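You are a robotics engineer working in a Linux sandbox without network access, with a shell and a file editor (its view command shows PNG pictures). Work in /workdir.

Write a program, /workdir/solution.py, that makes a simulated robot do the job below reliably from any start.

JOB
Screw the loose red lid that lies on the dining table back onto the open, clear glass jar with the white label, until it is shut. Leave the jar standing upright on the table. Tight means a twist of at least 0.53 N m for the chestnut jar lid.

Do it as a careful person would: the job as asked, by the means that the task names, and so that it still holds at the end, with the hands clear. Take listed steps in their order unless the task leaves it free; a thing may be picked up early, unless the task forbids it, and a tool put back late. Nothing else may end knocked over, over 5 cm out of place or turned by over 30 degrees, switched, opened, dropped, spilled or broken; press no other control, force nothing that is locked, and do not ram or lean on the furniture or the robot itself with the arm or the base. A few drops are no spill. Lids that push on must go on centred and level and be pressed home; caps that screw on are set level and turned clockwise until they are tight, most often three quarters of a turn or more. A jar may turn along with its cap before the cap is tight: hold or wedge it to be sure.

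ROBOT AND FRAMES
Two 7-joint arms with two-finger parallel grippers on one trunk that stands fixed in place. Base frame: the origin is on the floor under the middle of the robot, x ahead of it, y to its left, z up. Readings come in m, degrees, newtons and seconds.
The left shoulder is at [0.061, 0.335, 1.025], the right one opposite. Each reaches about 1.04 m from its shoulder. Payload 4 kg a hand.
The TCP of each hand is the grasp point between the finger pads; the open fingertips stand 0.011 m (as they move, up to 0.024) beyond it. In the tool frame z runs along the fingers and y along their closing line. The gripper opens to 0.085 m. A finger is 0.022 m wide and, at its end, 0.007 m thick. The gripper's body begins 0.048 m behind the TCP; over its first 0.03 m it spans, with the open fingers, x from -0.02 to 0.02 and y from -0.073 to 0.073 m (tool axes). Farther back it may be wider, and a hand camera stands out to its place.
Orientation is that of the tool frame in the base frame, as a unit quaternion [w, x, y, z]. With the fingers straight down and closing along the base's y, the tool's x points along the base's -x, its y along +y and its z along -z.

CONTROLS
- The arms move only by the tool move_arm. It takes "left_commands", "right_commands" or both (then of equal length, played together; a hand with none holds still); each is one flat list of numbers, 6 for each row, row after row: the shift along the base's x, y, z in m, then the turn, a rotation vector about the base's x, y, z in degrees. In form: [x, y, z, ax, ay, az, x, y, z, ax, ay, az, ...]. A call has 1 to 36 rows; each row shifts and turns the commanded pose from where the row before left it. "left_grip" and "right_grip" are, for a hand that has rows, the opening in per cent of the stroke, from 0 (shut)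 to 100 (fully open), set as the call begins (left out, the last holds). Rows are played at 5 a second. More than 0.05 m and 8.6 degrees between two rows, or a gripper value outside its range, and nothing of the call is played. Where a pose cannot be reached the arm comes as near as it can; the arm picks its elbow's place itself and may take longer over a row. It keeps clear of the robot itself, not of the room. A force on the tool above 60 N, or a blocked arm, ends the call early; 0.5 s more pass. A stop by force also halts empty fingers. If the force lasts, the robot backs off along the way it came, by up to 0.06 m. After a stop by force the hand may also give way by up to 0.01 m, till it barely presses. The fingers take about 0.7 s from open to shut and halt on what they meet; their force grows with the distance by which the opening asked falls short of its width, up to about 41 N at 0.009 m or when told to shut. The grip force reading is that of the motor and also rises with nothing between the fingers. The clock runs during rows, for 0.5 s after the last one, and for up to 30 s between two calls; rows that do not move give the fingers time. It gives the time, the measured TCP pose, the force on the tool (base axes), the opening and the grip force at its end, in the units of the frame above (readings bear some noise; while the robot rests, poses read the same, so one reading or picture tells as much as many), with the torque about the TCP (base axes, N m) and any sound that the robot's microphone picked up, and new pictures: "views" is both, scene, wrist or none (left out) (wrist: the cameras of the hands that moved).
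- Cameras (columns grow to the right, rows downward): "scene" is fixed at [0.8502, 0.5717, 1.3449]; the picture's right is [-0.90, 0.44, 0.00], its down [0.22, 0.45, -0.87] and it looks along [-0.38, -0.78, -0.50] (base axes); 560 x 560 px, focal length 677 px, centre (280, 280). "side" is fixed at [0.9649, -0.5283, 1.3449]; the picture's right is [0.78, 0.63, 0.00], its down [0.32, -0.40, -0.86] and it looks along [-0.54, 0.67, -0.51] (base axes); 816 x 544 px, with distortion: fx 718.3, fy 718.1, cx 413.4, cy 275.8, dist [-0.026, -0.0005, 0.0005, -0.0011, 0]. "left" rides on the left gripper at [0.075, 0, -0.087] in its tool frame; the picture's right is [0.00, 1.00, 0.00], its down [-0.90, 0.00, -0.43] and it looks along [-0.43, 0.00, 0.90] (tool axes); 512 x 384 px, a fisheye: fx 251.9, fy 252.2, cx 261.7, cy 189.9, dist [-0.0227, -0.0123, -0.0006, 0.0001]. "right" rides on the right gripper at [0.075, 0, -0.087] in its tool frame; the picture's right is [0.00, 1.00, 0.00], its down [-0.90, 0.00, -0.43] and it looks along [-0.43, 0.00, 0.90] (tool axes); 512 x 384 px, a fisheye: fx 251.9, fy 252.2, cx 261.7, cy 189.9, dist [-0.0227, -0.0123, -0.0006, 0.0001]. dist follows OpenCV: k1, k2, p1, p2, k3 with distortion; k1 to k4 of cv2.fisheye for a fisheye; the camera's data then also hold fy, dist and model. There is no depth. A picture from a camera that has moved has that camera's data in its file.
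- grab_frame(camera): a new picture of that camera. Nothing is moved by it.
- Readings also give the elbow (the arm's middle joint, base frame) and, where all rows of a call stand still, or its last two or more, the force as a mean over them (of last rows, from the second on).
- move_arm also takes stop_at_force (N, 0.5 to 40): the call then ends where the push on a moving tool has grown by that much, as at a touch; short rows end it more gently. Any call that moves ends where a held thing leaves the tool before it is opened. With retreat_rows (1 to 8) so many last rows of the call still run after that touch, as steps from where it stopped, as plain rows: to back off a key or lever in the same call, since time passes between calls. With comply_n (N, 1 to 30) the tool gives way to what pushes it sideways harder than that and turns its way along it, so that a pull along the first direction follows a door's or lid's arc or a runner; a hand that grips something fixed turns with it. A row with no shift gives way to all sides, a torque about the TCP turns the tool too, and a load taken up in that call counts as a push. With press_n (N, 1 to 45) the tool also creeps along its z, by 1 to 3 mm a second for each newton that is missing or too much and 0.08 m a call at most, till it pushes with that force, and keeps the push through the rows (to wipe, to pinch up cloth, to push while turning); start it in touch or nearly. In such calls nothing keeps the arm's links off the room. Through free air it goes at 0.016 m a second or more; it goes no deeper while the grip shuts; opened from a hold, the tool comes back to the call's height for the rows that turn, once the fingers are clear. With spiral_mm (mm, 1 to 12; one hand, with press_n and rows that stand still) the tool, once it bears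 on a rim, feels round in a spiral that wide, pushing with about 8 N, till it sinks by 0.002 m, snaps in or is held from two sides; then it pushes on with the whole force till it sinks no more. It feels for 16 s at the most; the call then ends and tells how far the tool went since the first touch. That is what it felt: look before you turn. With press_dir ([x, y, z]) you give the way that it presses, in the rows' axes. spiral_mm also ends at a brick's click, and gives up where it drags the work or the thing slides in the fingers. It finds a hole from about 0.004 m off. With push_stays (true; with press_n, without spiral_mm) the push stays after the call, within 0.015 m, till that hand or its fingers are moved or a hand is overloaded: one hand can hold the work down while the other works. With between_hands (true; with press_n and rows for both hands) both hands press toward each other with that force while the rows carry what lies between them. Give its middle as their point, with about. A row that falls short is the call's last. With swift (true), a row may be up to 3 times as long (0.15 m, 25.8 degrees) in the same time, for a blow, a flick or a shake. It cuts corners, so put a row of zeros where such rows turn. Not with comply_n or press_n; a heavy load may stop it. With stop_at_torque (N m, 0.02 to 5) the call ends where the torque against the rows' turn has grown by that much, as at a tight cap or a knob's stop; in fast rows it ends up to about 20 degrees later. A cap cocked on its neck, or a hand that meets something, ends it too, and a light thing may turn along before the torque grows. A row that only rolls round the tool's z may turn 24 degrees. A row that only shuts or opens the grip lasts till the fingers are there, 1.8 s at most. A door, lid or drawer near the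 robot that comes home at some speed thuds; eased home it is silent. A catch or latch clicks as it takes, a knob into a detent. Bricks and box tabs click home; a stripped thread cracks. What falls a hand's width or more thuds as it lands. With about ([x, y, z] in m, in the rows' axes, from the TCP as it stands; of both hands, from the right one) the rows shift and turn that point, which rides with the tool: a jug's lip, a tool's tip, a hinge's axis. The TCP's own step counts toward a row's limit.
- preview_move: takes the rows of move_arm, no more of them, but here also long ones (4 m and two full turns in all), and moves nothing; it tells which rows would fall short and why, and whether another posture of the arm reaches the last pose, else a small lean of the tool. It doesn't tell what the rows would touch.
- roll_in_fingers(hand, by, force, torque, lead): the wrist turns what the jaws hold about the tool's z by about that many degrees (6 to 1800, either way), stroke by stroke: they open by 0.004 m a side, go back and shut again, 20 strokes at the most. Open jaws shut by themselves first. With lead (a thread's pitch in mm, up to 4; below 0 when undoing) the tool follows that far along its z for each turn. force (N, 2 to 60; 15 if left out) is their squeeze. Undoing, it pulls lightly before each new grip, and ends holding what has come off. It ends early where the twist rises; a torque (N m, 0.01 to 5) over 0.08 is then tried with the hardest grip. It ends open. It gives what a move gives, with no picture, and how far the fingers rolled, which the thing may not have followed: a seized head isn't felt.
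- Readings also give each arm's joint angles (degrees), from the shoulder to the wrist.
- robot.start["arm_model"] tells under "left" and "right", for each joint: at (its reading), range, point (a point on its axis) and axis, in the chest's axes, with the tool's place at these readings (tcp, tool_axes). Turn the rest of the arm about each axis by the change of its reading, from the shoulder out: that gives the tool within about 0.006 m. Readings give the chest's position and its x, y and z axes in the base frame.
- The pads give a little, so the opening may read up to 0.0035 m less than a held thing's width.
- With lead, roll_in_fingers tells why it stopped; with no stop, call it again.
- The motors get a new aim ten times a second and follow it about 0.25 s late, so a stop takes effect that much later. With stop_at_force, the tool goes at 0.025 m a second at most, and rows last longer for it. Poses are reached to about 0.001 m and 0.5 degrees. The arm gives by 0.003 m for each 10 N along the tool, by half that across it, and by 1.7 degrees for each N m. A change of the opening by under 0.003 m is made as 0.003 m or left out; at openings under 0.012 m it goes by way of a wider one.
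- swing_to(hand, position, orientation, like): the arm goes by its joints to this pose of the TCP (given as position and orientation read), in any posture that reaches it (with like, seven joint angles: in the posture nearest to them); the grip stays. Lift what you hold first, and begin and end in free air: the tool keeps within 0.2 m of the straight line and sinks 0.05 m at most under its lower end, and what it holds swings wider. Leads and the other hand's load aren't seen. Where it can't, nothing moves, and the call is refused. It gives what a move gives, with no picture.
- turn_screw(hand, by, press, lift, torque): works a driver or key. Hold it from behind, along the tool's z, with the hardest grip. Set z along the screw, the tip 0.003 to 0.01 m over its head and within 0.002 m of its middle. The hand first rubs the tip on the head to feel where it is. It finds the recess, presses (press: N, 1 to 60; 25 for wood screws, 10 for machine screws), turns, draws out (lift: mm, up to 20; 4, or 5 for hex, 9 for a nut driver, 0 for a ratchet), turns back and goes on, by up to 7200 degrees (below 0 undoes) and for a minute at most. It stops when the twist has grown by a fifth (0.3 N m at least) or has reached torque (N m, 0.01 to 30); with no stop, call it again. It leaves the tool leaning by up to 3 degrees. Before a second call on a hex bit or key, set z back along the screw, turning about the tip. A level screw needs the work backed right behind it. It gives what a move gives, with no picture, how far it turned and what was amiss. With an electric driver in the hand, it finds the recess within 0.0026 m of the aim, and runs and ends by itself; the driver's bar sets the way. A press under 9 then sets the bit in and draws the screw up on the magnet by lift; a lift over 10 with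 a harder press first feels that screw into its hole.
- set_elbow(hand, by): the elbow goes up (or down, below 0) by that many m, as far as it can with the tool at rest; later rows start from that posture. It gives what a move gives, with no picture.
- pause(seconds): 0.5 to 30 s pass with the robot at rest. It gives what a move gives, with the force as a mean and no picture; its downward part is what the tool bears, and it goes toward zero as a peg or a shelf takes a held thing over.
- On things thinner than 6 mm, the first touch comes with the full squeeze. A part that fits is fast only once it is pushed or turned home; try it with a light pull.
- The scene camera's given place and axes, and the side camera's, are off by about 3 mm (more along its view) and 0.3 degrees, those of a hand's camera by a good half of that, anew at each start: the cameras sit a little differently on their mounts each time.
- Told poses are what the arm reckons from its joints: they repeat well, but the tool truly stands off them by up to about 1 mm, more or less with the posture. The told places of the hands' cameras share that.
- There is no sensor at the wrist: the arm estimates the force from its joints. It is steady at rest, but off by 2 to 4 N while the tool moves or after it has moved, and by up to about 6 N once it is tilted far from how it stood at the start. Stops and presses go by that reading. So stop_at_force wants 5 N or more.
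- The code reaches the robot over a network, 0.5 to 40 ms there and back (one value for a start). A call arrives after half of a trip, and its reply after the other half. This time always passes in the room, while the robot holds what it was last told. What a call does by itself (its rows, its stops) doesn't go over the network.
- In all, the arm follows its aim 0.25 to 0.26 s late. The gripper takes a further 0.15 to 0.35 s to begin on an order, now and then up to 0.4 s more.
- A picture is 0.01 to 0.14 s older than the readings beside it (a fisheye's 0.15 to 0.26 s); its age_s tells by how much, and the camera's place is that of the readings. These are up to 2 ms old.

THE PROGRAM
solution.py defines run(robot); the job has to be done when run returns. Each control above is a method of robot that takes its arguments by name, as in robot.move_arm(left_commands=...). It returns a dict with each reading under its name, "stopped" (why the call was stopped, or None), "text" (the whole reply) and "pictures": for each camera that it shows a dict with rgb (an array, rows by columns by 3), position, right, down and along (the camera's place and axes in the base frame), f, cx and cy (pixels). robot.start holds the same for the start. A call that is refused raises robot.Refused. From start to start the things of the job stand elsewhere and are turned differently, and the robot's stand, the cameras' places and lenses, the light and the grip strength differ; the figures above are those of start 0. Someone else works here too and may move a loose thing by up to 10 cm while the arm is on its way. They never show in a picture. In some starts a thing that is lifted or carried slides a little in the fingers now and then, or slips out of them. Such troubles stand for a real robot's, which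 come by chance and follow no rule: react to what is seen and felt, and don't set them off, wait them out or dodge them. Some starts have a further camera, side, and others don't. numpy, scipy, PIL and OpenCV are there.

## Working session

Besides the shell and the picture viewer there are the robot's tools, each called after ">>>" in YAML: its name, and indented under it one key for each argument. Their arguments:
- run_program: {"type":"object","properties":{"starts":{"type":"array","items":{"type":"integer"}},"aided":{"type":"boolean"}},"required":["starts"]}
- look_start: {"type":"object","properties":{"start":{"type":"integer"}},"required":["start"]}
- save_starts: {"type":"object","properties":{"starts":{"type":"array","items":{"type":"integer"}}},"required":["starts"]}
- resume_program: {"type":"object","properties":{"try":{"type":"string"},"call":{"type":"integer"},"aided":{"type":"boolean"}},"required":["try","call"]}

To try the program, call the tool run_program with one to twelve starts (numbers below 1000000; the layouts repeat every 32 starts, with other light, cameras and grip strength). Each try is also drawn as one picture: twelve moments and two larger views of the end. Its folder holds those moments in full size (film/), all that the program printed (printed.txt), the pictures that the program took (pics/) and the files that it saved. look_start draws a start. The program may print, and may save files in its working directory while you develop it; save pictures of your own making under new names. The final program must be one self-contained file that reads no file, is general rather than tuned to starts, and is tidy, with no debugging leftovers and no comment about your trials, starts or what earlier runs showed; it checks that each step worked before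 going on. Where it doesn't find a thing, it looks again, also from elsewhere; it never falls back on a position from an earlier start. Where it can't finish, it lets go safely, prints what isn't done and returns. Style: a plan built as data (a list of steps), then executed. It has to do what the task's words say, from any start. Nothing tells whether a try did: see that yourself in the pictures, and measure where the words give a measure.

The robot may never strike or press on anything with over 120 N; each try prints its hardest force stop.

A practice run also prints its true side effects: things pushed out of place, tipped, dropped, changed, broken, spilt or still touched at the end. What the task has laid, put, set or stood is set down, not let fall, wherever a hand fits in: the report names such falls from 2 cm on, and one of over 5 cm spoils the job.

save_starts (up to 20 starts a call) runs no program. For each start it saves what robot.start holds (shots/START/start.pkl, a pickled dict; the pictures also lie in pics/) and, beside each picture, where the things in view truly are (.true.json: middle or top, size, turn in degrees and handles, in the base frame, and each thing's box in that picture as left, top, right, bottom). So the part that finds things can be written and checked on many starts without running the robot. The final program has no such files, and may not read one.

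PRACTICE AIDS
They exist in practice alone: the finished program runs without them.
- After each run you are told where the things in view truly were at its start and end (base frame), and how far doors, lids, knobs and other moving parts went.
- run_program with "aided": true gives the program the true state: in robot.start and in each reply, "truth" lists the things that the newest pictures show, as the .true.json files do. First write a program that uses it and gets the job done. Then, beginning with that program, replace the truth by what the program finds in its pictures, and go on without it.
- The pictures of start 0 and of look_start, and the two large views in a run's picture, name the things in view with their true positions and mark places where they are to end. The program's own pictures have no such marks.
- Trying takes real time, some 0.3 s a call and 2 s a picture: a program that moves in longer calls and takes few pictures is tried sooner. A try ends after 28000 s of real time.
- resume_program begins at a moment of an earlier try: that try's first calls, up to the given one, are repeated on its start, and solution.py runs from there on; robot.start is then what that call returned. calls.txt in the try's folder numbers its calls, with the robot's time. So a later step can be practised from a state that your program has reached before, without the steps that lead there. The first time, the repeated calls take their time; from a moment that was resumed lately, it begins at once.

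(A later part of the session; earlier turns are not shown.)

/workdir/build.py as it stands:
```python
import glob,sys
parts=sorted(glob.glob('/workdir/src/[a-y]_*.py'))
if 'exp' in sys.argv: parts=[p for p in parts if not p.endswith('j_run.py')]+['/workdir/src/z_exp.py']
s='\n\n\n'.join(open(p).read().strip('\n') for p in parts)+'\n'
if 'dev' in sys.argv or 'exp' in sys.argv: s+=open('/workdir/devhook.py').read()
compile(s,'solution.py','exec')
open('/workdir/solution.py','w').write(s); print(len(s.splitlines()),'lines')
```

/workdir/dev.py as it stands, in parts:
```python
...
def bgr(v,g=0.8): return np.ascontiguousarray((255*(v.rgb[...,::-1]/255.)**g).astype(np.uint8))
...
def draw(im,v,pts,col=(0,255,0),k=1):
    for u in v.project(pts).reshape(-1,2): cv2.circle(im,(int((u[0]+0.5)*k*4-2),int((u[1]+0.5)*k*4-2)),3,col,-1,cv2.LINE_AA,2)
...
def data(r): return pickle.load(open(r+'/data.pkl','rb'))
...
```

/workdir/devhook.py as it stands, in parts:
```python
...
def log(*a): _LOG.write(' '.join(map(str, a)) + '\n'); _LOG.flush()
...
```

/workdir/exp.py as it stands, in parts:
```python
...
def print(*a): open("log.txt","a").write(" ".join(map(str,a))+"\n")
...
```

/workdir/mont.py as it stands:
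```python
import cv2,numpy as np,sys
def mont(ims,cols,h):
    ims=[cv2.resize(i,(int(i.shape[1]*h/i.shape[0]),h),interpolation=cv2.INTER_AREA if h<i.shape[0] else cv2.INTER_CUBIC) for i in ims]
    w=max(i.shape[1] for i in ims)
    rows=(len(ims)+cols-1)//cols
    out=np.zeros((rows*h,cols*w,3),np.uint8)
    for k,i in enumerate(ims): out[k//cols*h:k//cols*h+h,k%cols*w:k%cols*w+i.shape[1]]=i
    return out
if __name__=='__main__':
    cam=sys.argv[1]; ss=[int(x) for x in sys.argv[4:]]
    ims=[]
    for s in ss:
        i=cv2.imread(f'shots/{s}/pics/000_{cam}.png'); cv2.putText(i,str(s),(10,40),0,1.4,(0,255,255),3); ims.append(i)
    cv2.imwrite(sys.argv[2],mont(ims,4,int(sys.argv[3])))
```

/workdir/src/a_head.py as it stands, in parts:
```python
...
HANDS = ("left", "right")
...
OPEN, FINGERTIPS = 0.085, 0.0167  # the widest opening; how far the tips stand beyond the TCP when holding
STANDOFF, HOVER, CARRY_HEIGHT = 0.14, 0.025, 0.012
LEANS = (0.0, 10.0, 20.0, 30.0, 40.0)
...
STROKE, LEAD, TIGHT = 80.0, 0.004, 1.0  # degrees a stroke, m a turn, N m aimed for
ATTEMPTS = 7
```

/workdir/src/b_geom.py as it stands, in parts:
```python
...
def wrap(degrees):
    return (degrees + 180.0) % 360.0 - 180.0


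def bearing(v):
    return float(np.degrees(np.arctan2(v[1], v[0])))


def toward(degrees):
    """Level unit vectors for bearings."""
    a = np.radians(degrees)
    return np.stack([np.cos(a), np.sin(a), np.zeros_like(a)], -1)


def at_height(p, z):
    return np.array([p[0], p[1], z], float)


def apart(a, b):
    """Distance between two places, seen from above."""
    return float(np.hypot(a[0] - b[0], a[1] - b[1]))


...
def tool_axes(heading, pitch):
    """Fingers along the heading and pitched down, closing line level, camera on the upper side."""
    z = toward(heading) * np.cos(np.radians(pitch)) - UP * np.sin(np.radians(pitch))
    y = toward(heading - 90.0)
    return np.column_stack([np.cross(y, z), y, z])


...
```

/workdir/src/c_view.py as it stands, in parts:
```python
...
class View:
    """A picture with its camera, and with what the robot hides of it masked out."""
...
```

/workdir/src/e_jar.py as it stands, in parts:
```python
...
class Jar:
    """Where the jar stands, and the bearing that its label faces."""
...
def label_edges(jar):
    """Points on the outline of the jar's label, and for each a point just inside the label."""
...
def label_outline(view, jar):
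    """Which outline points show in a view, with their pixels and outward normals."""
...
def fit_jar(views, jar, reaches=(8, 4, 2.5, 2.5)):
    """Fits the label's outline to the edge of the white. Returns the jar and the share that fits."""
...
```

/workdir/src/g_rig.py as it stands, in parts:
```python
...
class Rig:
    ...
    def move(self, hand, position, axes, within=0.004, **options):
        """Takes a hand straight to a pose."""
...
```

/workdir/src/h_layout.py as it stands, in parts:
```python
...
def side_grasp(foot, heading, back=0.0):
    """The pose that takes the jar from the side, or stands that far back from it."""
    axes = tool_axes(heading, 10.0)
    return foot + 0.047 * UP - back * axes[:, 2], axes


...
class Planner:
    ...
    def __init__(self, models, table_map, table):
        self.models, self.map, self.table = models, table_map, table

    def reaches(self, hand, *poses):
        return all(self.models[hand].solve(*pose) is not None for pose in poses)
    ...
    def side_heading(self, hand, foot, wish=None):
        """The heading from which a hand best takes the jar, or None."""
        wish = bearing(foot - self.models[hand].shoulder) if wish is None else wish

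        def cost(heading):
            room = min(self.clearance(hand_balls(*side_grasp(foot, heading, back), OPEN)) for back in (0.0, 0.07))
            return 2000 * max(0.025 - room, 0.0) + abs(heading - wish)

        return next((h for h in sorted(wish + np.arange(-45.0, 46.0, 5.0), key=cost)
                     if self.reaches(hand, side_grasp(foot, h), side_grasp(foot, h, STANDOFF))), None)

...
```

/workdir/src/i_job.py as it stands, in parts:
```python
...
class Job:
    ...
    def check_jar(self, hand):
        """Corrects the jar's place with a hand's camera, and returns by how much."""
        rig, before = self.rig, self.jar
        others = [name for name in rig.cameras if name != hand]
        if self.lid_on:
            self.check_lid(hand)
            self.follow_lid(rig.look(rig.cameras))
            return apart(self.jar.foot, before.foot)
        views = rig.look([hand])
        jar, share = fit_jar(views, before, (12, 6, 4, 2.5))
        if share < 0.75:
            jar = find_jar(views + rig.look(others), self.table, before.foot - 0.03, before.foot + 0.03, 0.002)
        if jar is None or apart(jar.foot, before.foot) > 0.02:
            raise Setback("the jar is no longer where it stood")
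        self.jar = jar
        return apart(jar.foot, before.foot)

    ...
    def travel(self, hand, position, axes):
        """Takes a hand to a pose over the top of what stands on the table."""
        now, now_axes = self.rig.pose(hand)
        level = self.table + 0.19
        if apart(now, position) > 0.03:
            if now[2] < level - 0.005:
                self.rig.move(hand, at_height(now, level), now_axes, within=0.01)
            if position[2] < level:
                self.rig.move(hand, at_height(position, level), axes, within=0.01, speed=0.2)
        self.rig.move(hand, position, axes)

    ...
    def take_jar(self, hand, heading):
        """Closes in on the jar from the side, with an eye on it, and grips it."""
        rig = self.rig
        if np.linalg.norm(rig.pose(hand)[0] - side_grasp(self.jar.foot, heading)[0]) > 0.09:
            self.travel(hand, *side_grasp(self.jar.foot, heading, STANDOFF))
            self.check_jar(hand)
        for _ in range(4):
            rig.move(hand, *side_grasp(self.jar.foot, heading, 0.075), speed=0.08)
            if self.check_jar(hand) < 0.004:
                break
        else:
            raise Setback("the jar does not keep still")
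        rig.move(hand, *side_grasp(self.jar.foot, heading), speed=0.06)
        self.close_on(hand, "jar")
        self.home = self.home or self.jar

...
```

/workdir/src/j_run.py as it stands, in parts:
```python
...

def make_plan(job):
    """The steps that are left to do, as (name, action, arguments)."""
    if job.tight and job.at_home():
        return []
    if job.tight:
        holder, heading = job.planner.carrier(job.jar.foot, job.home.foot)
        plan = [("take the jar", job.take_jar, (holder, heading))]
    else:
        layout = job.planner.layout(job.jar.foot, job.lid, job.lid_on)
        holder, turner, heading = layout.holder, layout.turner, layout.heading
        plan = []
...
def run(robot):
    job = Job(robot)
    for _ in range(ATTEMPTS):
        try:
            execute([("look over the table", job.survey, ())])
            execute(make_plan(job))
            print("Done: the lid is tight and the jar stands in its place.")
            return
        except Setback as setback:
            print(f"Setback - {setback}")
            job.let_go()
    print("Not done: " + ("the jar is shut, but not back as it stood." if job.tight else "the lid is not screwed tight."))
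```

```bash
cd /workdir && grep -vE "grab_" runs/016_start36/log.txt | cut -c1-250 | sed -n '22,75p'
```

```text
  #20 t36.9 move_   d[ 0.  0. 60.  0.  0.  0.] n5 l p[0.6399 0.1597 0.8314] hd-20.6 pt90.0 rl0.0 F[0.1 1.4 0.4] T[-0.16  0.11 -0.08] w0.0848   jar [0.932, -0.063, 0.8] y-58 t0 | jar lid [0.642, 0.159, 0.757] y-46 t0
= check_lid 0.0005753146137812826 jar [ 0.9329 -0.0652  0.7515] 124 lid [0.6405 0.1603 0.7566] axis 
> stand_by left
  #22 t38.6 move_   d[ 0.   0.  90.1  0.   0.   0. ] n6 l p[0.6399 0.1601 0.9213] hd-20.6 pt90.0 rl0.0 F[-0.3  0.4 -0.1] T[-0.01  0.02  0.03] w0.0848   jar [0.932, -0.063, 0.8] y-58 t0 | jar lid [0.642, 0.159, 0.757] y-46 t0
  #23 t43.5 swing   l p[0.4937 0.1357 1.0112] hd-24.5 pt39.8 rl0.1 F[-2.9  1.4  1.9] T[-0.15  0.11 -0.14] w0.0848 q[ 21.   4.  -2. 134.   6.  -8.  -5.]   jar [0.932, -0.063, 0.8] y-58 t0 | jar lid [0.642, 0.159, 0.757] y-46 t0
  #24 t44.6 move_   d[ 0.1 -0.5  0.3  0.2  0.1  0. ] n3 l p[0.4934 0.1347 1.0111] hd-24.5 pt39.8 rl0.1 F[-2.5  1.3  1.5] T[-0.09  0.17 -0.04] w0.0848   jar [0.932, -0.063, 0.8] y-58 t0 | jar lid [0.642, 0.159, 0.757] y-46 t0
> take_jar right 17.076768866625116
  #25 t46.9 move_   d[252.5  -4.6 -69.5   8.  -20.8  -8.3] n9 r p[ 0.8007 -0.1057  0.9408] hd16.8 pt9.7 rl-0.1 F[-2.5  0.6 -0.3] T[ 0.3   0.39 -0.22] w0.0853   jar [0.932, -0.063, 0.8] y-58 t0 | jar lid [0.642, 0.159, 0.757] y-46 t0
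  #26 t48.6 move_   d[   0.4    0.1 -118.    -0.2    0.3    0.3] n6 r p[ 0.8014 -0.1058  0.823 ] hd17.3 pt10.4 rl0.2 F[-1.4  0.   0.3] T[ 0.16  0.52 -0.21] w0.0853   jar [0.932, -0.063, 0.8] y-58 t0 | jar lid [0.642, 0.159, 0.757] y-46 t0
= check_jar 7.696766892283688e-05 jar [ 0.933  -0.0652  0.7515] 121 lid [0.6405 0.1603 0.7566] axis 
  #28 t50.5 move_   d[ 61.   18.9 -11.5   0.3  -0.3  -0.3] n7 r p[ 0.862  -0.0873  0.8115] hd16.8 pt9.9 rl-0.2 F[-0.5  0.2 -1.1] T[ 0.13  0.28 -0.27] w0.0853   jar [0.932, -0.063, 0.8] y-58 t0 | jar lid [0.642, 0.159, 0.757] y-46 t0
= check_jar 0.0008540425049916419 jar [ 0.9321 -0.0654  0.7515] 121 lid [0.6405 0.1603 0.7566] axis 
  #30 t52.8 move_   d[ 70.1  21.9 -13.   -0.2   0.    0.3] n9 r p[ 0.9325 -0.0651  0.7984] hd17.5 pt9.7 rl-0.2 F[ 0.  -0.6 -0.7] T[ 0.21  0.44 -0.05] w0.0853   jar [0.932, -0.063, 0.8] y-58 t0 | jar lid [0.642, 0.159, 0.757] y-46 t0
  #31 t54.4 move_ {'right_grip': 0}  d[0. 0. 0. 0. 0. 0.] n1 r p[ 0.9323 -0.065   0.7986] hd17.3 pt9.7 rl-0.2 F[-0.3 -0.6 -0.2] T[ 0.19  0.46 -0.05] w0.0696   jar [0.933, -0.064, 0.8] y-59 t0 | jar lid [0.642, 0.159, 0.757] y-46 t0
> move_jar right [0.685  0.055  0.7515] 31.78667251563981
> carry right jar [-0.2471  0.1204  0.    ] 14.465277613249384
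  #32 t55.5 move_   d[ 0.  0. 12.  0.  0.  0.] n3 r p[ 0.9319 -0.0653  0.81  ] hd17.5 pt9.7 rl-0.2 F[ 0.1  1.3 -1.9] T[ 0.19  0.49 -0.24] w0.0696   jar [0.932, -0.064, 0.811] y-59 t0 | jar lid [0.642, 0.159, 0.757] y-46 t0
  #33 t60.0 move_   d[-246.7  120.7    0.6   -0.    -0.    14.3] n20 r p[0.6859 0.0551 0.8124] hd31.1 pt9.7 rl0.2 F[ 0.6 -0.6  3.5] T[ 0.19  0.62 -0.13] w0.0696   jar [0.69, 0.059, 0.8] y-45 t0 | jar lid [0.642, 0.159, 0.757] y-46 t0
  #34 t61.3 move_ {'stop_at_force': 10}  d[  0.    0.  -13.8   0.    0.    0. ] n6 r p[0.6861 0.0555 0.8127] hd31.1 pt9.5 rl-0.0 F[0.7 0.6 0.9] T[ 0.11  0.34 -0.24] w0.0696 STOP stopped in row 4 (right hand): the force on the tool changed by as much 
  #35 t62.5 move_ {'stop_at_force': 10}  d[  0.    0.  -14.1   0.    0.    0. ] n6 r p[0.6858 0.0561 0.8127] hd31.1 pt9.2 rl0.1 F[1.  0.6 0. ] T[ 0.22  0.16 -0.08] w0.0696 STOP stopped in row 4 (right hand): the force on the tool changed by as much a
  #36 t63.6 move_ {'right_grip': 100}  d[0. 0. 0. 0. 0. 0.] n1 r p[0.6853 0.0551 0.8118] hd31.5 pt9.9 rl-0.0 F[-0.1 -0.3  0.3] T[0.13 0.42 0.  ] w0.0848   jar [0.691, 0.059, 0.8] y-44 t0 | jar lid [0.642, 0.159, 0.757] y-46 t0
  #37 t65.5 move_   d[-63.1 -39.   -0.3  -0.1   0.    0.2] n7 r p[0.6227 0.0166 0.8118] hd31.5 pt9.9 rl-0.0 F[-0.8  1.1  0. ] T[ 0.29  0.52 -0.19] w0.0848   jar [0.691, 0.059, 0.8] y-44 t0 | jar lid [0.642, 0.159, 0.757] y-46 t0
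> take_jar right 31.78667251563981
  #38 t66.7 move_   d[-0.5 -0.5 -0.3 -0.1  0.   0.2] n3 r p[0.6223 0.0155 0.8115] hd31.5 pt9.9 rl-0.0 F[-1.2  1.1  0.1] T[ 0.25  0.53 -0.19] w0.0848   jar [0.691, 0.059, 0.8] y-44 t0 | jar lid [0.642, 0.159, 0.757] y-46 t0
= check_jar 0.007152916372101526 jar [0.6917 0.0576 0.7515] 136 lid [0.6405 0.1603 0.7566] axis 
  #40 t67.8 move_   d[ 6.6  3.2 -0.  -0.1  0.   0.2] n3 r p[0.629  0.0191 0.8119] hd32.1 pt10.0 rl0.0 F[-0.2 -0.9 -1.6] T[0.29 0.18 0.18] w0.0848   jar [0.691, 0.059, 0.8] y-44 t0 | jar lid [0.642, 0.159, 0.757] y-46 t0
!! check_jar the jar is no longer where it stood
!! take_jar the jar is no longer where it stood
> let_go
> set_down left
  #45 t68.7 move_ {'left_grip': 100}  d[0. 0. 0. 0. 0. 0.] n1 l p[0.4934 0.1347 1.0111] hd-24.5 pt39.8 rl0.1 F[-4.  -0.1  1.2] T[-0.05  0.07  0.18] w0.0848   jar [0.691, 0.059, 0.8] y-44 t0 | jar lid [0.642, 0.159, 0.757] y-46 t0
> stand_by left
  #46 t70.2 swing   l p[0.4414 0.1665 1.0112] hd-23.6 pt47.7 rl0.0 F[-1.9  0.9  1.3] T[-0.15  0.15  0.  ] w0.0848 q[ 28.  -5.   5. 135.  -2.   7.   3.]   jar [0.691, 0.059, 0.8] y-44 t0 | jar lid [0.642, 0.159, 0.757] y-46 t0
  #47 t71.3 move_   d[0.7 0.  0.3 0.1 0.2 0.1] n3 l p[0.443  0.1663 1.0117] hd-23.6 pt48.3 rl0.0 F[-1.6  1.   1.5] T[-0.23  0.4  -0.18] w0.0848   jar [0.691, 0.059, 0.8] y-44 t0 | jar lid [0.642, 0.159, 0.757] y-46 t0
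> set_down right
  #48 t72.0 move_ {'right_grip': 100}  d[0. 0. 0. 0. 0. 0.] n1 r p[0.6289 0.0191 0.8119] hd32.1 pt10.0 rl0.0 F[-0.3 -0.8 -1.3] T[0.29 0.24 0.08] w0.0848   jar [0.691, 0.059, 0.8] y-44 t0 | jar lid [0.642, 0.159, 0.757] y-46 t0
> stand_by right
  #49 t73.9 move_   d[  0.    0.  109.6   0.    0.    0. ] n7 r p[0.6285 0.0187 0.9213] hd32.1 pt10.0 rl0.0 F[ 0.9  1.9 -0.7] T[ 0.3   0.42 -0.25] w0.0848   jar [0.691, 0.059, 0.8] y-44 t0 | jar lid [0.642, 0.159, 0.757] y-46 t0
  #50 t78.1 swing   r p[ 0.4535 -0.0895  1.0114] hd31.8 pt42.0 rl-0.1 F[ 1.6  2.3 -1.9] T[ 0.02  0.2  -0.18] w0.0848 q[ 25.   2.  -6. 134.   6.  -4.  -5.]   jar [0.691, 0.059, 0.8] y-44 t0 | jar lid [0.642, 0.159, 0.757] y-46 t0
  #51 t79.2 move_   d[-0.1  0.   0.1 -0.1  0.1 -0.1] n3 r p[ 0.4536 -0.0893  1.0113] hd31.8 pt42.0 rl-0.1 F[ 1.5  2.3 -1.9] T[ 0.02  0.19 -0.19] w0.0848   jar [0.691, 0.059, 0.8] y-44 t0 | jar lid [0.642, 0.159, 0.757] y-46 t0
> survey
  #52 t80.0 swing   l p[0.4512 0.1882 1.0117] hd-20.3 pt47.5 rl0.0 F[-2.   0.5  1.9] T[-0.1   0.2  -0.02] w0.0848 q[ 25.  -4.   6. 135.  -1.   7.   2.]   jar [0.691, 0.059, 0.8] y-44 t0 | jar lid [0.642, 0.159, 0.757] y-46 t0
  #53 t81.1 move_   d[-0.2  0.4 -0.2  0.   0.  -0. ] n3 l p[0.4509 0.1891 1.0112] hd-20.3 pt47.4 rl-0.1 F[-2.2  0.7  1.5] T[-0.17  0.   -0.03] w0.0848   jar [0.691, 0.059, 0.8] y-44 t0 | jar lid [0.642, 0.159, 0.757] y-46 t0
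  #54 t82.0 swing   r p[ 0.4395 -0.0564  1.0114] hd36.2 pt42.4 rl0.2 F[1.3 0.4 0. ] T[0.13 0.1  0.17] w0.0848 q[ 29.   3.  -6. 133.   3.  -3.  -2.]   jar [0.691, 0.059, 0.8] y-44 t0 | jar lid [0.642, 0.159, 0.757] y-46 t0
  #55 t83.1 move_   d[ 0.1  0.6  0.1  0.3 -0.1 -0.2] n3 r p[ 0.4398 -0.0551  1.0115] hd36.1 pt41.9 rl-0.1 F[ 1.   0.3 -0.5] T[0.21 0.07 0.14] w0.0848   jar [0.691, 0.059, 0.8] y-44 t0 | jar lid [0.642, 0.159, 0.757] y-46 t0
= recognise True jar [0.6915 0.0578 0.7515] 137 lid [0.642  0.1568 0.7584] axis 
> take_jar right 31.706565154669544
  #60 t87.1 move_   d[134.4  40.5 -70.   17.7 -26.6  -4.3] n7 r p[ 0.5745 -0.0144  0.9417] hd31.9 pt10.0 rl-0.2 F[-1.1 -0.1  0.2] T[ 0.13  0.46 -0.38] w0.0848   jar [0.691, 0.059, 0.8] y-44 t0 | jar lid [0.642, 0.159, 0.757] y-46 t0
  #61 t88.8 move_   d[  -0.3   -0.2 -118.9   -0.1   -0.1   -0.2] n6 r p[ 0.5735 -0.0149  0.8222] hd31.4 pt9.9 rl0.3 F[-1.   0.7  0. ] T[ 0.14  0.42 -0.17] w0.0848   jar [0.691, 0.059, 0.8] y-44 t0 | jar lid [0.642, 0.159, 0.757] y-46 t0
= check_jar 0.0008221792567183109 jar [0.6923 0.058  0.7515] 136 lid [0.642  0.1568 0.7584] axis 
  #63 t90.7 move_   d[ 56.   34.1 -10.7   0.2   0.3   0.3] n7 r p[0.6302 0.0193 0.8126] hd31.4 pt10.3 rl-0.1 F[-0.5  1.7 -1. ] T[ 0.11  0.48 -0.4 ] w0.0848   jar [0.691, 0.059, 0.8] y-44 t0 | jar lid [0.642, 0.159, 0.757] y-46 t0
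!! check_jar the jar is no longer where it stood
!! take_jar the jar is no longer where it stood
> let_go
```

View /workdir/runs/016_start36/film.png

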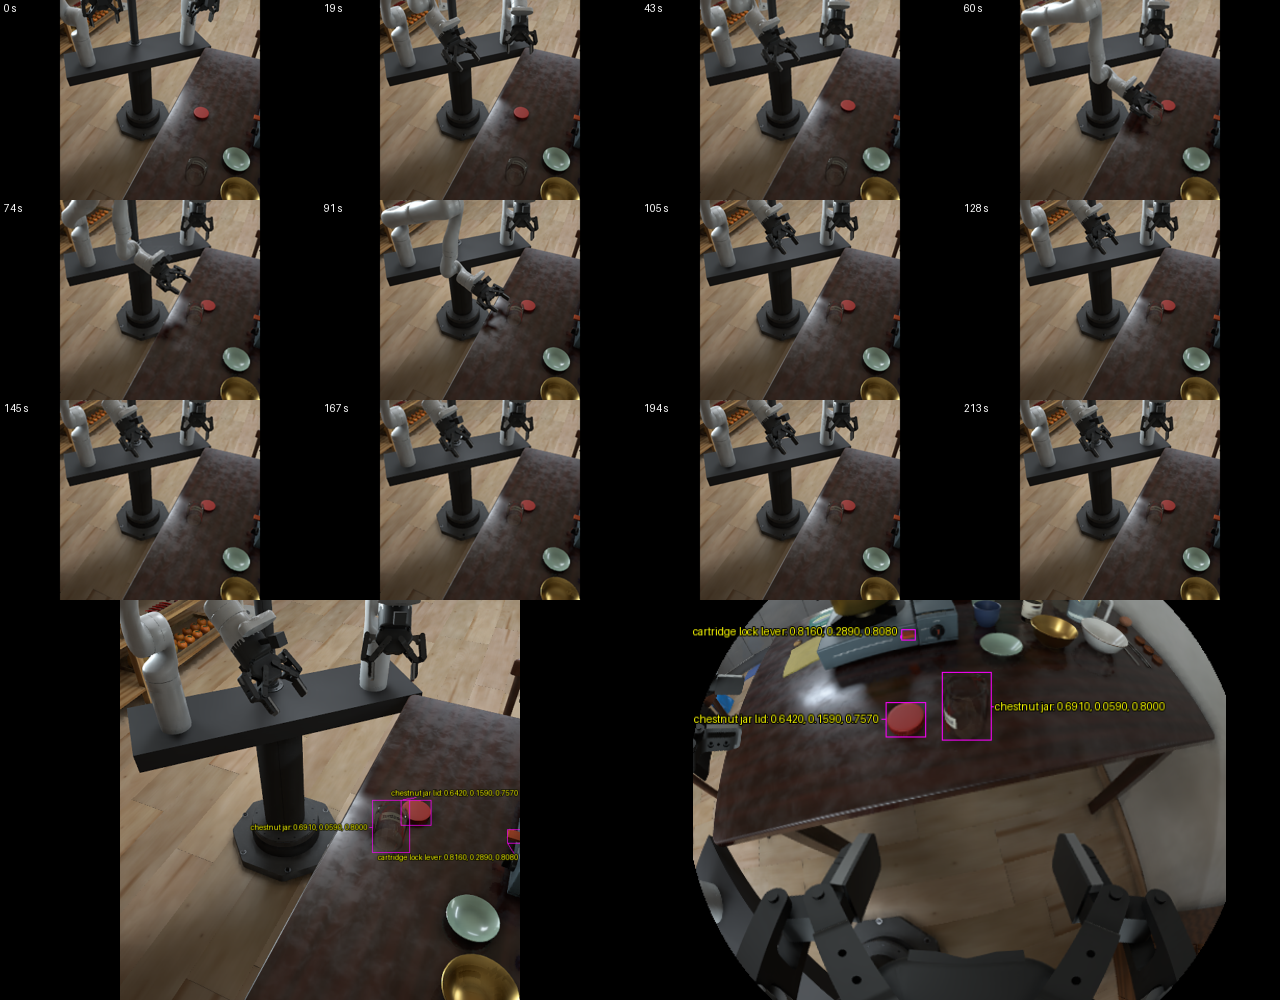

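```bash
cd /workdir && cat > t11.py <<'E'
exec(open('dev.py').read())
import sys
rows=[];ims=[]
for r in sorted(glob.glob('runs/01[3-6]_start*')):
    if not os.path.exists(r+'/data.pkl'): continue
    for d in data(r):
        if d['tag']=='check_jar' and d['cam'] in HANDS and 'chestnut jar' in d['truth']:
            t=d['truth']['chestnut jar']; c=np.array(t['centre'])
            if np.linalg.norm(d['poses'][d['cam']][0]-c)>0.16: continue
            v=View(d['cam'],d['pic'],d['balls'])
            jar=Jar(at_height(c,0.751),wrap(t['yaw']+180))
            j,s=fit_jar([v],jar,(12,6,4,2.5))
            rel=wrap(jar.facing-bearing(c-v.position))
            print(r[5:],d['n'],'dist %.3f rel %4.0f share %.2f err'%(np.linalg.norm(d['poses'][d['cam']][0]-c),rel,s),np.round((j.foot-jar.foot)[:2]*1e3,1),round(wrap(j.facing-jar.facing))) if s<0.87 else None
            rows.append(s)
            if '016_start36' in r and len(ims)<4:
                im=cv2.resize(bgr(v),None,fx=2,fy=2,interpolation=cv2.INTER_CUBIC)
                sh,px,nr=label_outline(v,j); draw(im,v,label_edges(j)[0][sh],k=2); ims.append(im[100:650,250:800])
print(len(rows),np.percentile(rows,[5,25,50]))
cv2.imwrite('/tmp/a.png',np.hstack(ims[1:4]))
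E
python3 t11.py
```

```text
013_start41 27 dist 0.138 rel -118 share 0.78 err [-4.   1.8] 0
013_start41 29 dist 0.074 rel -118 share 0.83 err [-3.7  2.2] 0
013_start41 39 dist 0.080 rel -113 share 0.81 err [-3.8 -0.3] 1
013_start41 41 dist 0.076 rel -112 share 0.85 err [-4.  -0.7] 1
013_start55 38 dist 0.076 rel -165 share 0.84 err [-3.   0.3] -8
016_start0 50 dist 0.135 rel   41 share 0.86 err [-0.5 -1.4] 0
016_start0 61 dist 0.067 rel   38 share 0.66 err [ 1.  -2.1] 3
016_start0 66 dist 0.072 rel   37 share 0.64 err [ 1.  -1.8] 3
016_start0 152 dist 0.129 rel   33 share 0.77 err [-0.2 -1.2] 2
016_start11 113 dist 0.131 rel   22 share 0.75 err [-1.6  1.7] 3
016_start24 39 dist 0.081 rel   68 share 0.72 err [-2.7  1.5] -10
016_start24 76 dist 0.141 rel   68 share 0.77 err [0.1 2.9] -10
016_start24 78 dist 0.073 rel   68 share 0.66 err [-3.3  2. ] -11
016_start36 27 dist 0.139 rel  104 share 0.79 err [ 1.8 -1.8] -1
016_start36 29 dist 0.075 rel  103 share 0.86 err [ 0.8 -2.1] -1
016_start36 39 dist 0.082 rel  104 share 0.78 err [ 1.1 -0.9] 0
016_start36 41 dist 0.075 rel  103 share 0.71 err [ 0.6 -0.8] 0
016_start36 62 dist 0.141 rel  104 share 0.81 err [ 2.1 -0.4] 0
016_start36 64 dist 0.074 rel  103 share 0.67 err [ 0.8 -1. ] 0
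016_start36 85 dist 0.140 rel  104 share 0.81 err [ 2.1 -0.8] 0
016_start36 87 dist 0.074 rel  103 share 0.66 err [ 0.9 -1.1] 0
016_start36 108 dist 0.140 rel  104 share 0.83 err [ 1.5 -0.7] 0
016_start36 110 dist 0.074 rel  103 share 0.71 err [ 0.5 -0.8] 0
016_start36 131 dist 0.140 rel  104 share 0.81 err [ 2.  -0.3] 0
016_start36 133 dist 0.074 rel  103 share 0.74 err [ 1.9 -1.3] 0
016_start36 154 dist 0.139 rel  103 share 0.83 err [ 1.8 -0.9] 0
016_start36 156 dist 0.075 rel  103 share 0.67 err [ 1.1 -1. ] 0
016_start36 177 dist 0.140 rel  104 share 0.81 err [ 1.5 -0.4] 0
016_start36 179 dist 0.074 rel  103 share 0.71 err [ 0.8 -0.8] 0
016_start41 27 dist 0.137 rel -118 share 0.80 err [-2.8  1.7] 0
016_start41 29 dist 0.095 rel -150 share 0.83 err [-4.   2.3] 1
016_start41 58 dist 0.138 rel -119 share 0.79 err [-3.   1.4] 0
016_start41 60 dist 0.074 rel -120 share 0.83 err [-3.9  1.2] 1
016_start41 69 dist 0.073 rel -114 share 0.81 err [-4.3 -0.2] 1
016_start41 151 dist 0.135 rel -114 share 0.86 err [-3.7  1.8] 1
016_start7 55 dist 0.078 rel  -48 share 0.81 err [-3.3 -2. ] 10
016_start7 145 dist 0.136 rel  -55 share 0.86 err [-2.9  0.3] -1
85 [0.6724 0.8125 0.9375]
```

View /tmp/a.png

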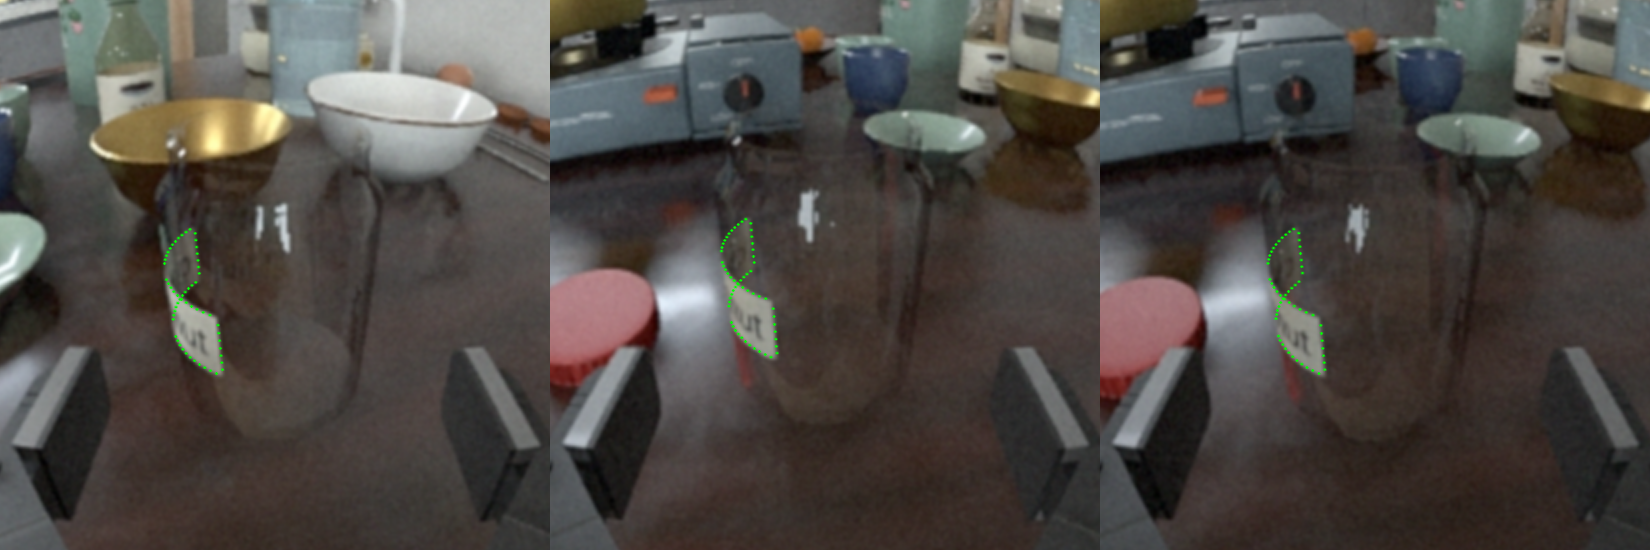

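```bash
cd /workdir && cat > t12.py <<'E'
exec(open('dev.py').read())
rng=np.random.default_rng(0)
false=[];true=[]
for r in sorted(glob.glob('runs/01[3-6]_start*')):
    if not os.path.exists(r+'/data.pkl'): continue
    for d in data(r):
        if d['tag']=='check_jar' and d['cam'] in HANDS and 'chestnut jar' in d['truth']:
            t=d['truth']['chestnut jar']; c=np.array(t['centre'])
            if np.linalg.norm(d['poses'][d['cam']][0]-c)>0.16: continue
            v=View(d['cam'],d['pic'],d['balls'])
            jar=Jar(at_height(c,0.751),wrap(t['yaw']+180))
            for k in range(12):
                g=Jar(jar.foot+toward(rng.uniform(0,360))*rng.uniform(0.03,0.09),jar.facing+rng.uniform(-30,30))
                j,s=fit_jar([v],g,(12,6,4,2.5))
                if apart(j.foot,g.foot)<0.02: false.append((s,apart(j.foot,jar.foot),apart(j.foot,g.foot)))
            for k in range(4):
                g=Jar(jar.foot+toward(rng.uniform(0,360))*rng.uniform(0.0,0.012),jar.facing+rng.uniform(-12,12))
                j,s=fit_jar([v],g,(12,6,4,2.5)); true.append((s,apart(j.foot,jar.foot)))
false=np.array(false);true=np.array(true)
print(len(false),np.percentile(false[:,0],[50,90,99,100])); print(false[np.argsort(-false[:,0])[:8]])
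print(len(true),np.percentile(true[:,0],[0,1,5,10,50])); print(true[np.argsort(true[:,0])[:25]].T); print(true[np.argsort(-true[:,1])[:25]].T)
E
python3 t12.py; for s in 0 7 24 41 11; do echo == $s; grep -E "^(==|!!)" runs/016_start$s/log.txt | cut -c1-120; done; grep -B8 -m1 '!!' runs/016_start7/log.txt | cut -c1-240
```

```text
855 [0.193  0.3906 0.535  0.7255]
[[0.7255 0.0334 0.0151]
 [0.7059 0.0334 0.0137]
 [0.625  0.032  0.0196]
 [0.6071 0.0299 0.019 ]
 [0.5781 0.03   0.0141]
 [0.5781 0.03   0.013 ]
 [0.5625 0.0476 0.0152]
 [0.549  0.0245 0.0074]]
340 [0.1538 0.3276 0.6406 0.7031 0.8947]
[[0.1538 0.2881 0.3051 0.3276 0.3276 0.339  0.3448 0.3729 0.3729 0.3898 0.3898 0.3966 0.4138 0.4407 0.5    0.6406 0.6406 0.6406 0.6406 0.6552 0.6562 0.6562 0.6562 0.6562 0.6604]
 [0.016  0.0131 0.0102 0.004  0.0252 0.01   0.0105 0.0097 0.0095 0.0093 0.0066 0.0072 0.0086 0.0045 0.0139 0.0021 0.0021 0.0021 0.0021 0.0013 0.0023 0.0023 0.0023 0.0023 0.0039]]
[[0.3276 0.1538 0.5    0.2881 0.3448 0.3051 0.339  0.3729 0.3729 0.3898 0.4138 0.3966 0.3898 0.7031 0.7031 0.7031 0.9423 0.9423 0.9423 0.9423 0.7143 0.8333 0.8333 0.8333 0.4407]
 [0.0252 0.016  0.0139 0.0131 0.0105 0.0102 0.01   0.0097 0.0095 0.0093 0.0086 0.0072 0.0066 0.0051 0.0051 0.0051 0.0047 0.0047 0.0047 0.0047 0.0047 0.0046 0.0046 0.0046 0.0045]]
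== 0
!! check_jar the jar is no longer where it stood
!! take_jar the jar is no longer where it stood
== sits True height 0.0993 turned 0.0 off [-0.0003  0.0003  0.1018]
== centre_on_lid None height 0.0998 turned 0.0 off 
== stroke 0.14 height 0.0998 turned 80.2 off 
== stroke -0.010000000000000009 height 0.0998 turned 160.3 off 
== stroke 0.09 height 0.0998 turned 240.2 off 
== stroke 1.075 height 0.0998 turned 270.3 off 
== screw None height 0.0965 turned 270.3 off 
== 7
!! take_jar the right hand fell short of its aim
== sits True height 0.0997 turned 0.0 off [-0.     -0.0002  0.0989]
== centre_on_lid None height 0.1001 turned 0.0 off 
== stroke 0.0 height 0.1001 turned 79.9 off 
== stroke 0.07 height 0.1001 turned 159.9 off 
== stroke 0.07999999999999999 height 0.1001 turned 239.4 off 
== stroke 1.0550000000000002 height 0.1001 turned 277.7 off 
== screw None height 0.0968 turned 277.7 off 
== 24
!! check_jar the jar is no longer where it stood
!! take_jar the jar is no longer where it stood
== sits True height 0.0992 turned 0.0 off [-0.0002 -0.0005  0.0965]
== centre_on_lid None height 0.0996 turned 0.0 off 
== stroke 0.07 height 0.0996 turned 80.1 off 
== stroke 0.185 height 0.0996 turned 159.9 off 
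== stroke 0.185 height 0.0996 turned 239.8 off 
== stroke 1.045 height 0.0996 turned 269.0 off 
== screw None height 0.0965 turned 269.0 off 
== 41
!! check_jar the jar is no longer where it stood
!! take_jar the jar is no longer where it stood
== sits True height 0.0997 turned 0.0 off [ 0.0002 -0.0002  0.0981]
== centre_on_lid None height 0.0997 turned 0.0 off 
== stroke 0.225 height 0.0997 turned 79.7 off 
== stroke -0.03 height 0.0997 turned 159.4 off 
== stroke 0.11000000000000001 height 0.0997 turned 239.1 off 
== stroke 1.18 height 0.0997 turned 273.7 off 
== screw None height 0.0965 turned 273.7 off 
== 11
== sits True height 0.0997 turned 0.0 off [0.0003 0.0003 0.1009]
== centre_on_lid None height 0.0998 turned 0.0 off 
== stroke -0.049999999999999975 height 0.0998 turned 80.1 off 
== stroke 0.009999999999999981 height 0.0998 turned 159.9 off 
== stroke 0.12000000000000001 height 0.0998 turned 239.8 off 
== stroke 1.285 height 0.0998 turned 274.9 off 
== screw None height 0.0968 turned 274.9 off 
> stand_by left
  #22 t43.3 move_   d[ 0.   0.  88.7  0.   0.   0. ] n6 l p[0.7275 0.1658 0.9213] hd-68.5 pt70.2 rl-0.1 F[-0.1 -0.2 -2. ] T[-0.12  0.01 -0.18] w0.0851   jar [0.684, -0.053, 0.8] y157 t0 | jar lid [0.73, 0.162, 0.757] y-44 t0
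  #23 t47.9 swing   l p[0.4486 0.0952 1.0109] hd-31.7 pt42.3 rl-0.2 F[-0.6  0.7 -0.8] T[-0.06 -0.39 -0.21] w0.0851 q[ 28.   1.  -3. 135.  12.  -4. -11.]   jar [0.684, -0.053, 0.8] y157 t0 | jar lid [0.73, 0.162, 0.757] y-44 t0
  #24 t49.0 move_   d[-0.1  0.3  0.1 -0.2 -0.1  0.1] n3 l p[0.4484 0.0953 1.011 ] hd-31.6 pt42.0 rl0.2 F[-1.8  0.7 -0.9] T[-0.06 -0.47 -0.18] w0.0851   jar [0.684, -0.053, 0.8] y157 t0 | jar lid [0.73, 0.162, 0.757] y-44 t0
> take_jar right 24.381913551802693
  #25 t50.7 move_   d[ 97.5  25.8 -68.7  13.9 -29.   -1.9] n7 r p[ 0.5082 -0.1221  0.9794] hd25.4 pt27.6 rl0.3 F[-2.5 -0.6  1.3] T[-0.17 -0.08  0.27] w0.0851   jar [0.684, -0.053, 0.8] y157 t0 | jar lid [0.73, 0.162, 0.757] y-44 t0
  #26 t51.5 move_   d[ 53.4  14.2 -38.4   7.6 -15.8  -1. ] n5 r p[ 0.5104 -0.122   0.9782] hd25.5 pt26.9 rl0.5 F[-1.8 -0.5  2.4] T[-0.31  0.12  0.21] w0.0851   jar [0.684, -0.053, 0.8] y157 t0 | jar lid [0.73, 0.162, 0.757] y-44 t0
  #27 t52.6 move_   d[ 51.2  14.1 -37.2   7.5 -15.2  -1. ] n5 r p[ 0.5141 -0.1206  0.9759] hd25.0 pt26.1 rl0.3 F[-0.8  0.5  2.5] T[-0.28  0.2   0.2 ] w0.0851   jar [0.684, -0.053, 0.8] y157 t0 | jar lid [0.73, 0.162, 0.757] y-44 t0
!! take_jar the right hand fell short of its aim
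```

```bash
cd /workdir && sed -n 23,28p runs/016_start7/calls.txt | cut -c1-400; grep -vE "grab_" runs/016_start7/log.txt | cut -c1-190 | sed -n '2,7p;34,56p'
```

```text
23 47.9 s swing_to
24 49.0 s move_arm
25 50.7 s move_arm
26 51.5 s move_arm
27 52.6 s move_arm
28 53.3 s move_arm
= recognise True jar [ 0.6865 -0.0521  0.7495] -25 lid [0.7424 0.0352 0.7566] axis 
  #1 t10.0 swing   r p[ 0.464  -0.1337  1.0098] hd26.4 pt42.2 rl0.1 F[-1.1 -1.2  1. ] T[-0.05 -0.03  0.33] w0.0851 q[ 17.   1.  -9. 136.   9.  -5.  -8.]   jar [0.684, -0.053, 0.8] y157 t0 | 
  #2 t11.2 move_   d[-0.1  0.2 -0.3  0.1  0.   0.1] n3 r p[ 0.4641 -0.1337  1.0097] hd26.4 pt42.2 rl0.2 F[-1.1 -1.3  1. ] T[-0.04 -0.03  0.34] w0.0851   jar [0.684, -0.053, 0.8] y157 t0 | ja
  #3 t19.4 swing   l p[0.4662 0.1213 1.0099] hd-27.6 pt41.9 rl-0.0 F[-1.3  0.8 -1.8] T[-0.21 -0.33 -0.14] w0.0851 q[ 20.   2.  -7. 135.   7.  -5.  -7.]   jar [0.684, -0.053, 0.8] y157 t0 | j
  #4 t20.6 move_   d[ 0.1  0.1 -0.4  0.1  0.2 -0. ] n3 l p[0.4662 0.1215 1.0096] hd-27.5 pt42.4 rl0.2 F[-0.8  0.4 -1.6] T[-0.19 -0.16 -0.08] w0.0851   jar [0.684, -0.053, 0.8] y157 t0 | jar 
= recognise True jar [ 0.6871 -0.051   0.751 ] -26 lid [0.7429 0.0364 0.7582] axis 
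> set_down left
  #28 t53.3 move_ {'left_grip': 100}  d[0. 0. 0. 0. 0. 0.] n1 l p[0.4485 0.0955 1.0113] hd-31.6 pt42.0 rl0.2 F[-0.8  0.1 -1.7] T[-0.14 -0.46 -0.14] w0.0851   jar [0.684, -0.053, 0.8] y157 t0
> stand_by left
  #29 t54.1 swing   l p[0.4485 0.0955 1.0113] hd-31.6 pt42.0 rl0.2 F[-0.8  0.3 -1.7] T[-0.15 -0.45 -0.16] w0.0851 q[ 27.   1.  -3. 135.  14.  -4. -13.]   jar [0.684, -0.053, 0.8] y157 t0 | j
  #30 t55.3 move_   d[-0.  -0.  -0.3  0.2  0.   0.1] n3 l p[0.4486 0.0956 1.0104] hd-31.7 pt42.3 rl-0.2 F[-1.1  0.7 -0.8] T[-0.16 -0.38 -0.14] w0.0851   jar [0.684, -0.053, 0.8] y157 t0 | ja
> set_down right
  #31 t56.0 move_ {'right_grip': 100}  d[0. 0. 0. 0. 0. 0.] n1 r p[ 0.514  -0.1206  0.9758] hd25.0 pt26.2 rl0.3 F[-1.2  0.3  2.3] T[-0.21  0.13  0.18] w0.0851   jar [0.684, -0.053, 0.8] y157
> stand_by right
  #32 t59.9 swing   r p[ 0.4417 -0.1625  1.0107] hd24.5 pt48.2 rl-0.0 F[-0.6 -0.4  0.9] T[-0.01 -0.12  0.24] w0.0851 q[ 22.  -4.  -0. 134. -10.   8.  11.]   jar [0.684, -0.053, 0.8] y157 t0 
  #33 t61.1 move_   d[ 0.5  0.5  0.3 -0.1  0.1 -0.1] n3 r p[ 0.4429 -0.1614  1.0108] hd24.5 pt48.2 rl-0.0 F[-0.5 -0.4  1.5] T[-0.06 -0.05  0.26] w0.0851   jar [0.684, -0.053, 0.8] y157 t0 | 
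> survey
  #34 t62.7 swing   l p[0.452  0.166  1.0114] hd-23.2 pt47.1 rl0.2 F[-0.6  0.4 -1.8] T[-0.2  -0.24 -0.2 ] w0.0851 q[ 32.  -3.  10. 134.  -2.   6.   4.]   jar [0.684, -0.053, 0.8] y157 t0 | j
  #35 t63.8 move_   d[ 0.4 -0.3 -0.4  0.2 -0.   0. ] n3 l p[0.4525 0.1654 1.0105] hd-23.2 pt47.1 rl0.1 F[-0.6  0.4 -0.3] T[-0.18 -0.07 -0.21] w0.0851   jar [0.684, -0.053, 0.8] y157 t0 | jar
  #36 t65.4 swing   r p[ 0.4698 -0.0891  1.0112] hd31.0 pt42.0 rl0.2 F[-0.6 -0.3  0.9] T[-0.11 -0.12  0.37] w0.0851 q[ 21.   4. -10. 132.  -2.  -4.   3.]   jar [0.684, -0.053, 0.8] y157 t0 |
  #37 t66.6 move_   d[-0.1  0.1 -0.2  0.1  0.2 -0. ] n3 r p[ 0.4694 -0.0891  1.011 ] hd31.0 pt42.0 rl0.2 F[-1.3 -0.1  1.5] T[-0.16 -0.11  0.31] w0.0851   jar [0.684, -0.053, 0.8] y157 t0 | j
= recognise True jar [ 0.6872 -0.0508  0.751 ] -26 lid [0.7303 0.1635 0.7592] axis 
> take_jar right 24.395978537513365
  #42 t71.1 move_   d[ 92.2 -18.6 -70.   15.1 -28.3  -6.4] n7 r p[ 0.5611 -0.1075  0.9413] hd24.4 pt10.1 rl-0.6 F[-2.8  0.7  1.5] T[-0.22  0.13 -0.05] w0.0851   jar [0.684, -0.053, 0.8] y157
  #43 t72.8 move_   d[   0.5   -0.2 -118.9   -0.5   -0.3   -0.1] n6 r p[ 0.5621 -0.1071  0.8218] hd24.3 pt10.1 rl0.1 F[-2.   0.1  3. ] T[-0.24  0.34  0.17] w0.0851   jar [0.684, -0.053, 0.8]
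= check_jar 0.007014476081916247 jar [ 0.6808 -0.0537  0.751 ] -14 lid [0.7303 0.1635 0.7592] axis 
  #45 t74.6 move_   d[ 51.5  22.9 -10.7   0.1  -0.    0. ] n6 r p[ 0.6139 -0.0844  0.811 ] hd24.3 pt10.1 rl0.1 F[-1.3  0.7  2.6] T[-0.38  0.31  0.04] w0.0851   jar [0.684, -0.053, 0.8] y157 
= check_jar 0.0006221032116459708 jar [ 0.6808 -0.0531  0.751 ] -24 lid [0.7303 0.1635 0.7592] axis 
  #47 t77.0 move_   d[ 66.9  31.3 -13.    0.1  -0.    0. ] n9 r p[ 0.6807 -0.0528  0.798 ] hd24.3 pt10.1 rl0.1 F[-3.5 -0.6  3.2] T[-0.22  0.25  0.09] w0.0851   jar [0.684, -0.053, 0.8] y157 
```

>>> resume_program:
  try: "016_start7"
  call: 100000

```text
refused: call: 1 to 150 in that try
```

```bash
cd /workdir && cat > solution.py <<'E'
import numpy as np
def run(robot):
    rows=[list(np.array([0.0975,0.0258,-0.0687,13.9,-29,-1.9])/5)]*5
    print(robot.start['right_joint angles'], robot.start['left_joint angles'])
    print(robot.preview_move(right_commands=list(np.ravel(rows)))['text'][:700])
    r=robot.move_arm(right_commands=list(np.ravel(rows))); print(r['text'][:500]); print(r['right_joint angles'])
    print(robot.start['arm_model']['right']['range'] if 'arm_model' in robot.start else '')
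E
```

```text
(no output)
```

>>> resume_program:
  try: "016_start7"
  call: 24

```text
start 7: the program ran to its end; ended at 51 s after 2 calls; force stops 0; side effects: none; picture: runs/017_start7/film.png
truly, at the start (base frame, m): chestnut jar middle [0.684, -0.053, 0.8], turned 157.0 degrees
truly, at the end (base frame, m): chestnut jar middle [0.684, -0.053, 0.8], turned 157.0 degrees; chestnut jar lid middle [0.73, 0.162, 0.757], turned -44.0 degrees
truly, parts that move: cartridge lock lever slides from 0 (shut) to 24 (open) mm: 0 at the start, 0 to 0 on the way, 0 at the end; table stove knob turns from 0 (shut) to 140 (open) degrees: 0 at the start, 0 to 0 on the way, 0 at the end; cartridge cover turns from 0 (shut) to 110 (open) degrees: -0 at the start, -0 to -0 on the way, -0 at the end
[16.7, 0.7, -8.6, 135.9, 8.9, -4.6, -7.9] [27.3, 1.0, -3.0, 135.3, 13.5, -4.4, -12.7]
right hand would fall short: row 3, 4, 5 (row 3: joint 4 at its end (1 is at the shoulder); short by 0.018 m and 5.0 degrees; another posture of the arm reaches the last pose)
clock: 50.7
left_position: [0.4482, 0.0954, 1.0112]
left_orientation: [0.112, 0.879, -0.248, 0.391]
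left_wrist_force: [-0.9, 0.2, -1.1]
left_ft_torque: [-0.07, -0.37, -0.21]
left_width: 0.0851
left_grasp_force: 0.1
left_joint angles: [27.3, 1.0, -3.0, 135.3, 13.5, -4.4, -12.7]
left_elbow: [0.0682, 0.3321, 1.446]
right_position: [0.5084, -0.1224, 0.9791]
right_orientation: [-0.11, 0.835, 0.186, 0.505]
right_wrist_force: [-2.5, -0.5, 1.5]
right_ft_torque: [-0.19, -0.05, 0.3]
right_width: 0.0851
ri
[9.4, 19.6, -18.7, 144.9, -6.6, -46.3, 9.3]
[[-175.0, 175.0], [-126.0, 126.0], [-175.0, 175.0], [2.0, 145.0], [-175.0, 175.0], [-117.0, 117.0], [-175.0, 175.0]]
```

```bash
cd /workdir && cat > ed.py <<'E'
H,G,L,I,J=('/workdir/src/'+n for n in ('a_head.py','g_rig.py','h_layout.py','i_job.py','j_run.py'))
def sub(path, old, new, count=1):
    s=open(path).read()
    assert s.count(old)>=1, (path, old)
    open(path,'w').write(s.replace(old,new,count))
E
python3 - <<'E'
exec(open('/workdir/ed.py').read())
sub(I,'if share < 0.75:\n            jar = find_jar','if share < 0.6:\n            jar = find_jar')
sub(I,'''            self.travel(hand, *side_grasp(self.jar.foot, heading, STANDOFF))
''','''            position, axes = side_grasp(self.jar.foot, heading, STANDOFF)
            self.travel(hand, at_height(position, self.table + OVERHEAD), tool_axes(heading, 35.0))
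            rig.move(hand, position, axes, speed=0.12)
''')
sub(I,'level = self.table + 0.19','level = self.table + OVERHEAD')
sub(H,'STANDOFF, HOVER, CARRY_HEIGHT = 0.14, 0.025, 0.012','STANDOFF, HOVER, CARRY_HEIGHT, OVERHEAD = 0.14, 0.025, 0.012, 0.19')
sub(H,'ATTEMPTS = 7','SWERVES = (0.0, 0.0, 0.0, 20.0, -20.0, 10.0, -10.0, 30.0)  # for each attempt, how far to one side the jar is approached')
sub(L,'''        self.models, self.map, self.table = models, table_map, table
''','''        self.models, self.map, self.table = models, table_map, table
        self.swerve = 0.0
''')
sub(L,'wish = bearing(foot - self.models[hand].shoulder) if wish','wish = bearing(foot - self.models[hand].shoulder) + self.swerve if wish')
sub(J,'def make_plan(job):\n    """The steps that are left to do, as (name, action, arguments)."""\n','def make_plan(job, swerve):\n    """The steps that are left to do, as (name, action, arguments)."""\n    job.planner.swerve = swerve\n')
sub(J,'for _ in range(ATTEMPTS):','for swerve in SWERVES:')
sub(J,'make_plan(job))','make_plan(job, swerve))')
E
python3 build.py dev
cat > sm.py <<'E'
import sys,glob,re
for r in sorted(glob.glob('/workdir/runs/%s_start*'%sys.argv[1])):
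    L=open(r+'/log.txt').read().split('\n')
    o=[]
    for l in L:
        if l.startswith('== sits'): o.append('sits %s %s off%s'%(l.split()[2][0],l.split()[4],re.sub(r'\s+',' ',l[l.index('['):])[:17]))
        if l.startswith('== centre'): o.append('c'+l.split()[4])
        if l.startswith('== stroke'): o.append('%.2f'%float(l.split()[2]))
        if l.startswith('== screw'): o.append('h%s t%s'%(l.split()[4],l.split()[6]))
        if l.startswith('!!') and not (o and o[-1].startswith('!!')): o.append('!!'+l.split()[1])
        if 'STOP' in l and 'stop_at' not in l: o.append('STOP'+l.split()[0])
    print(r.split('start')[-1],' '.join(o))
E
```

```text
1221 lines
```

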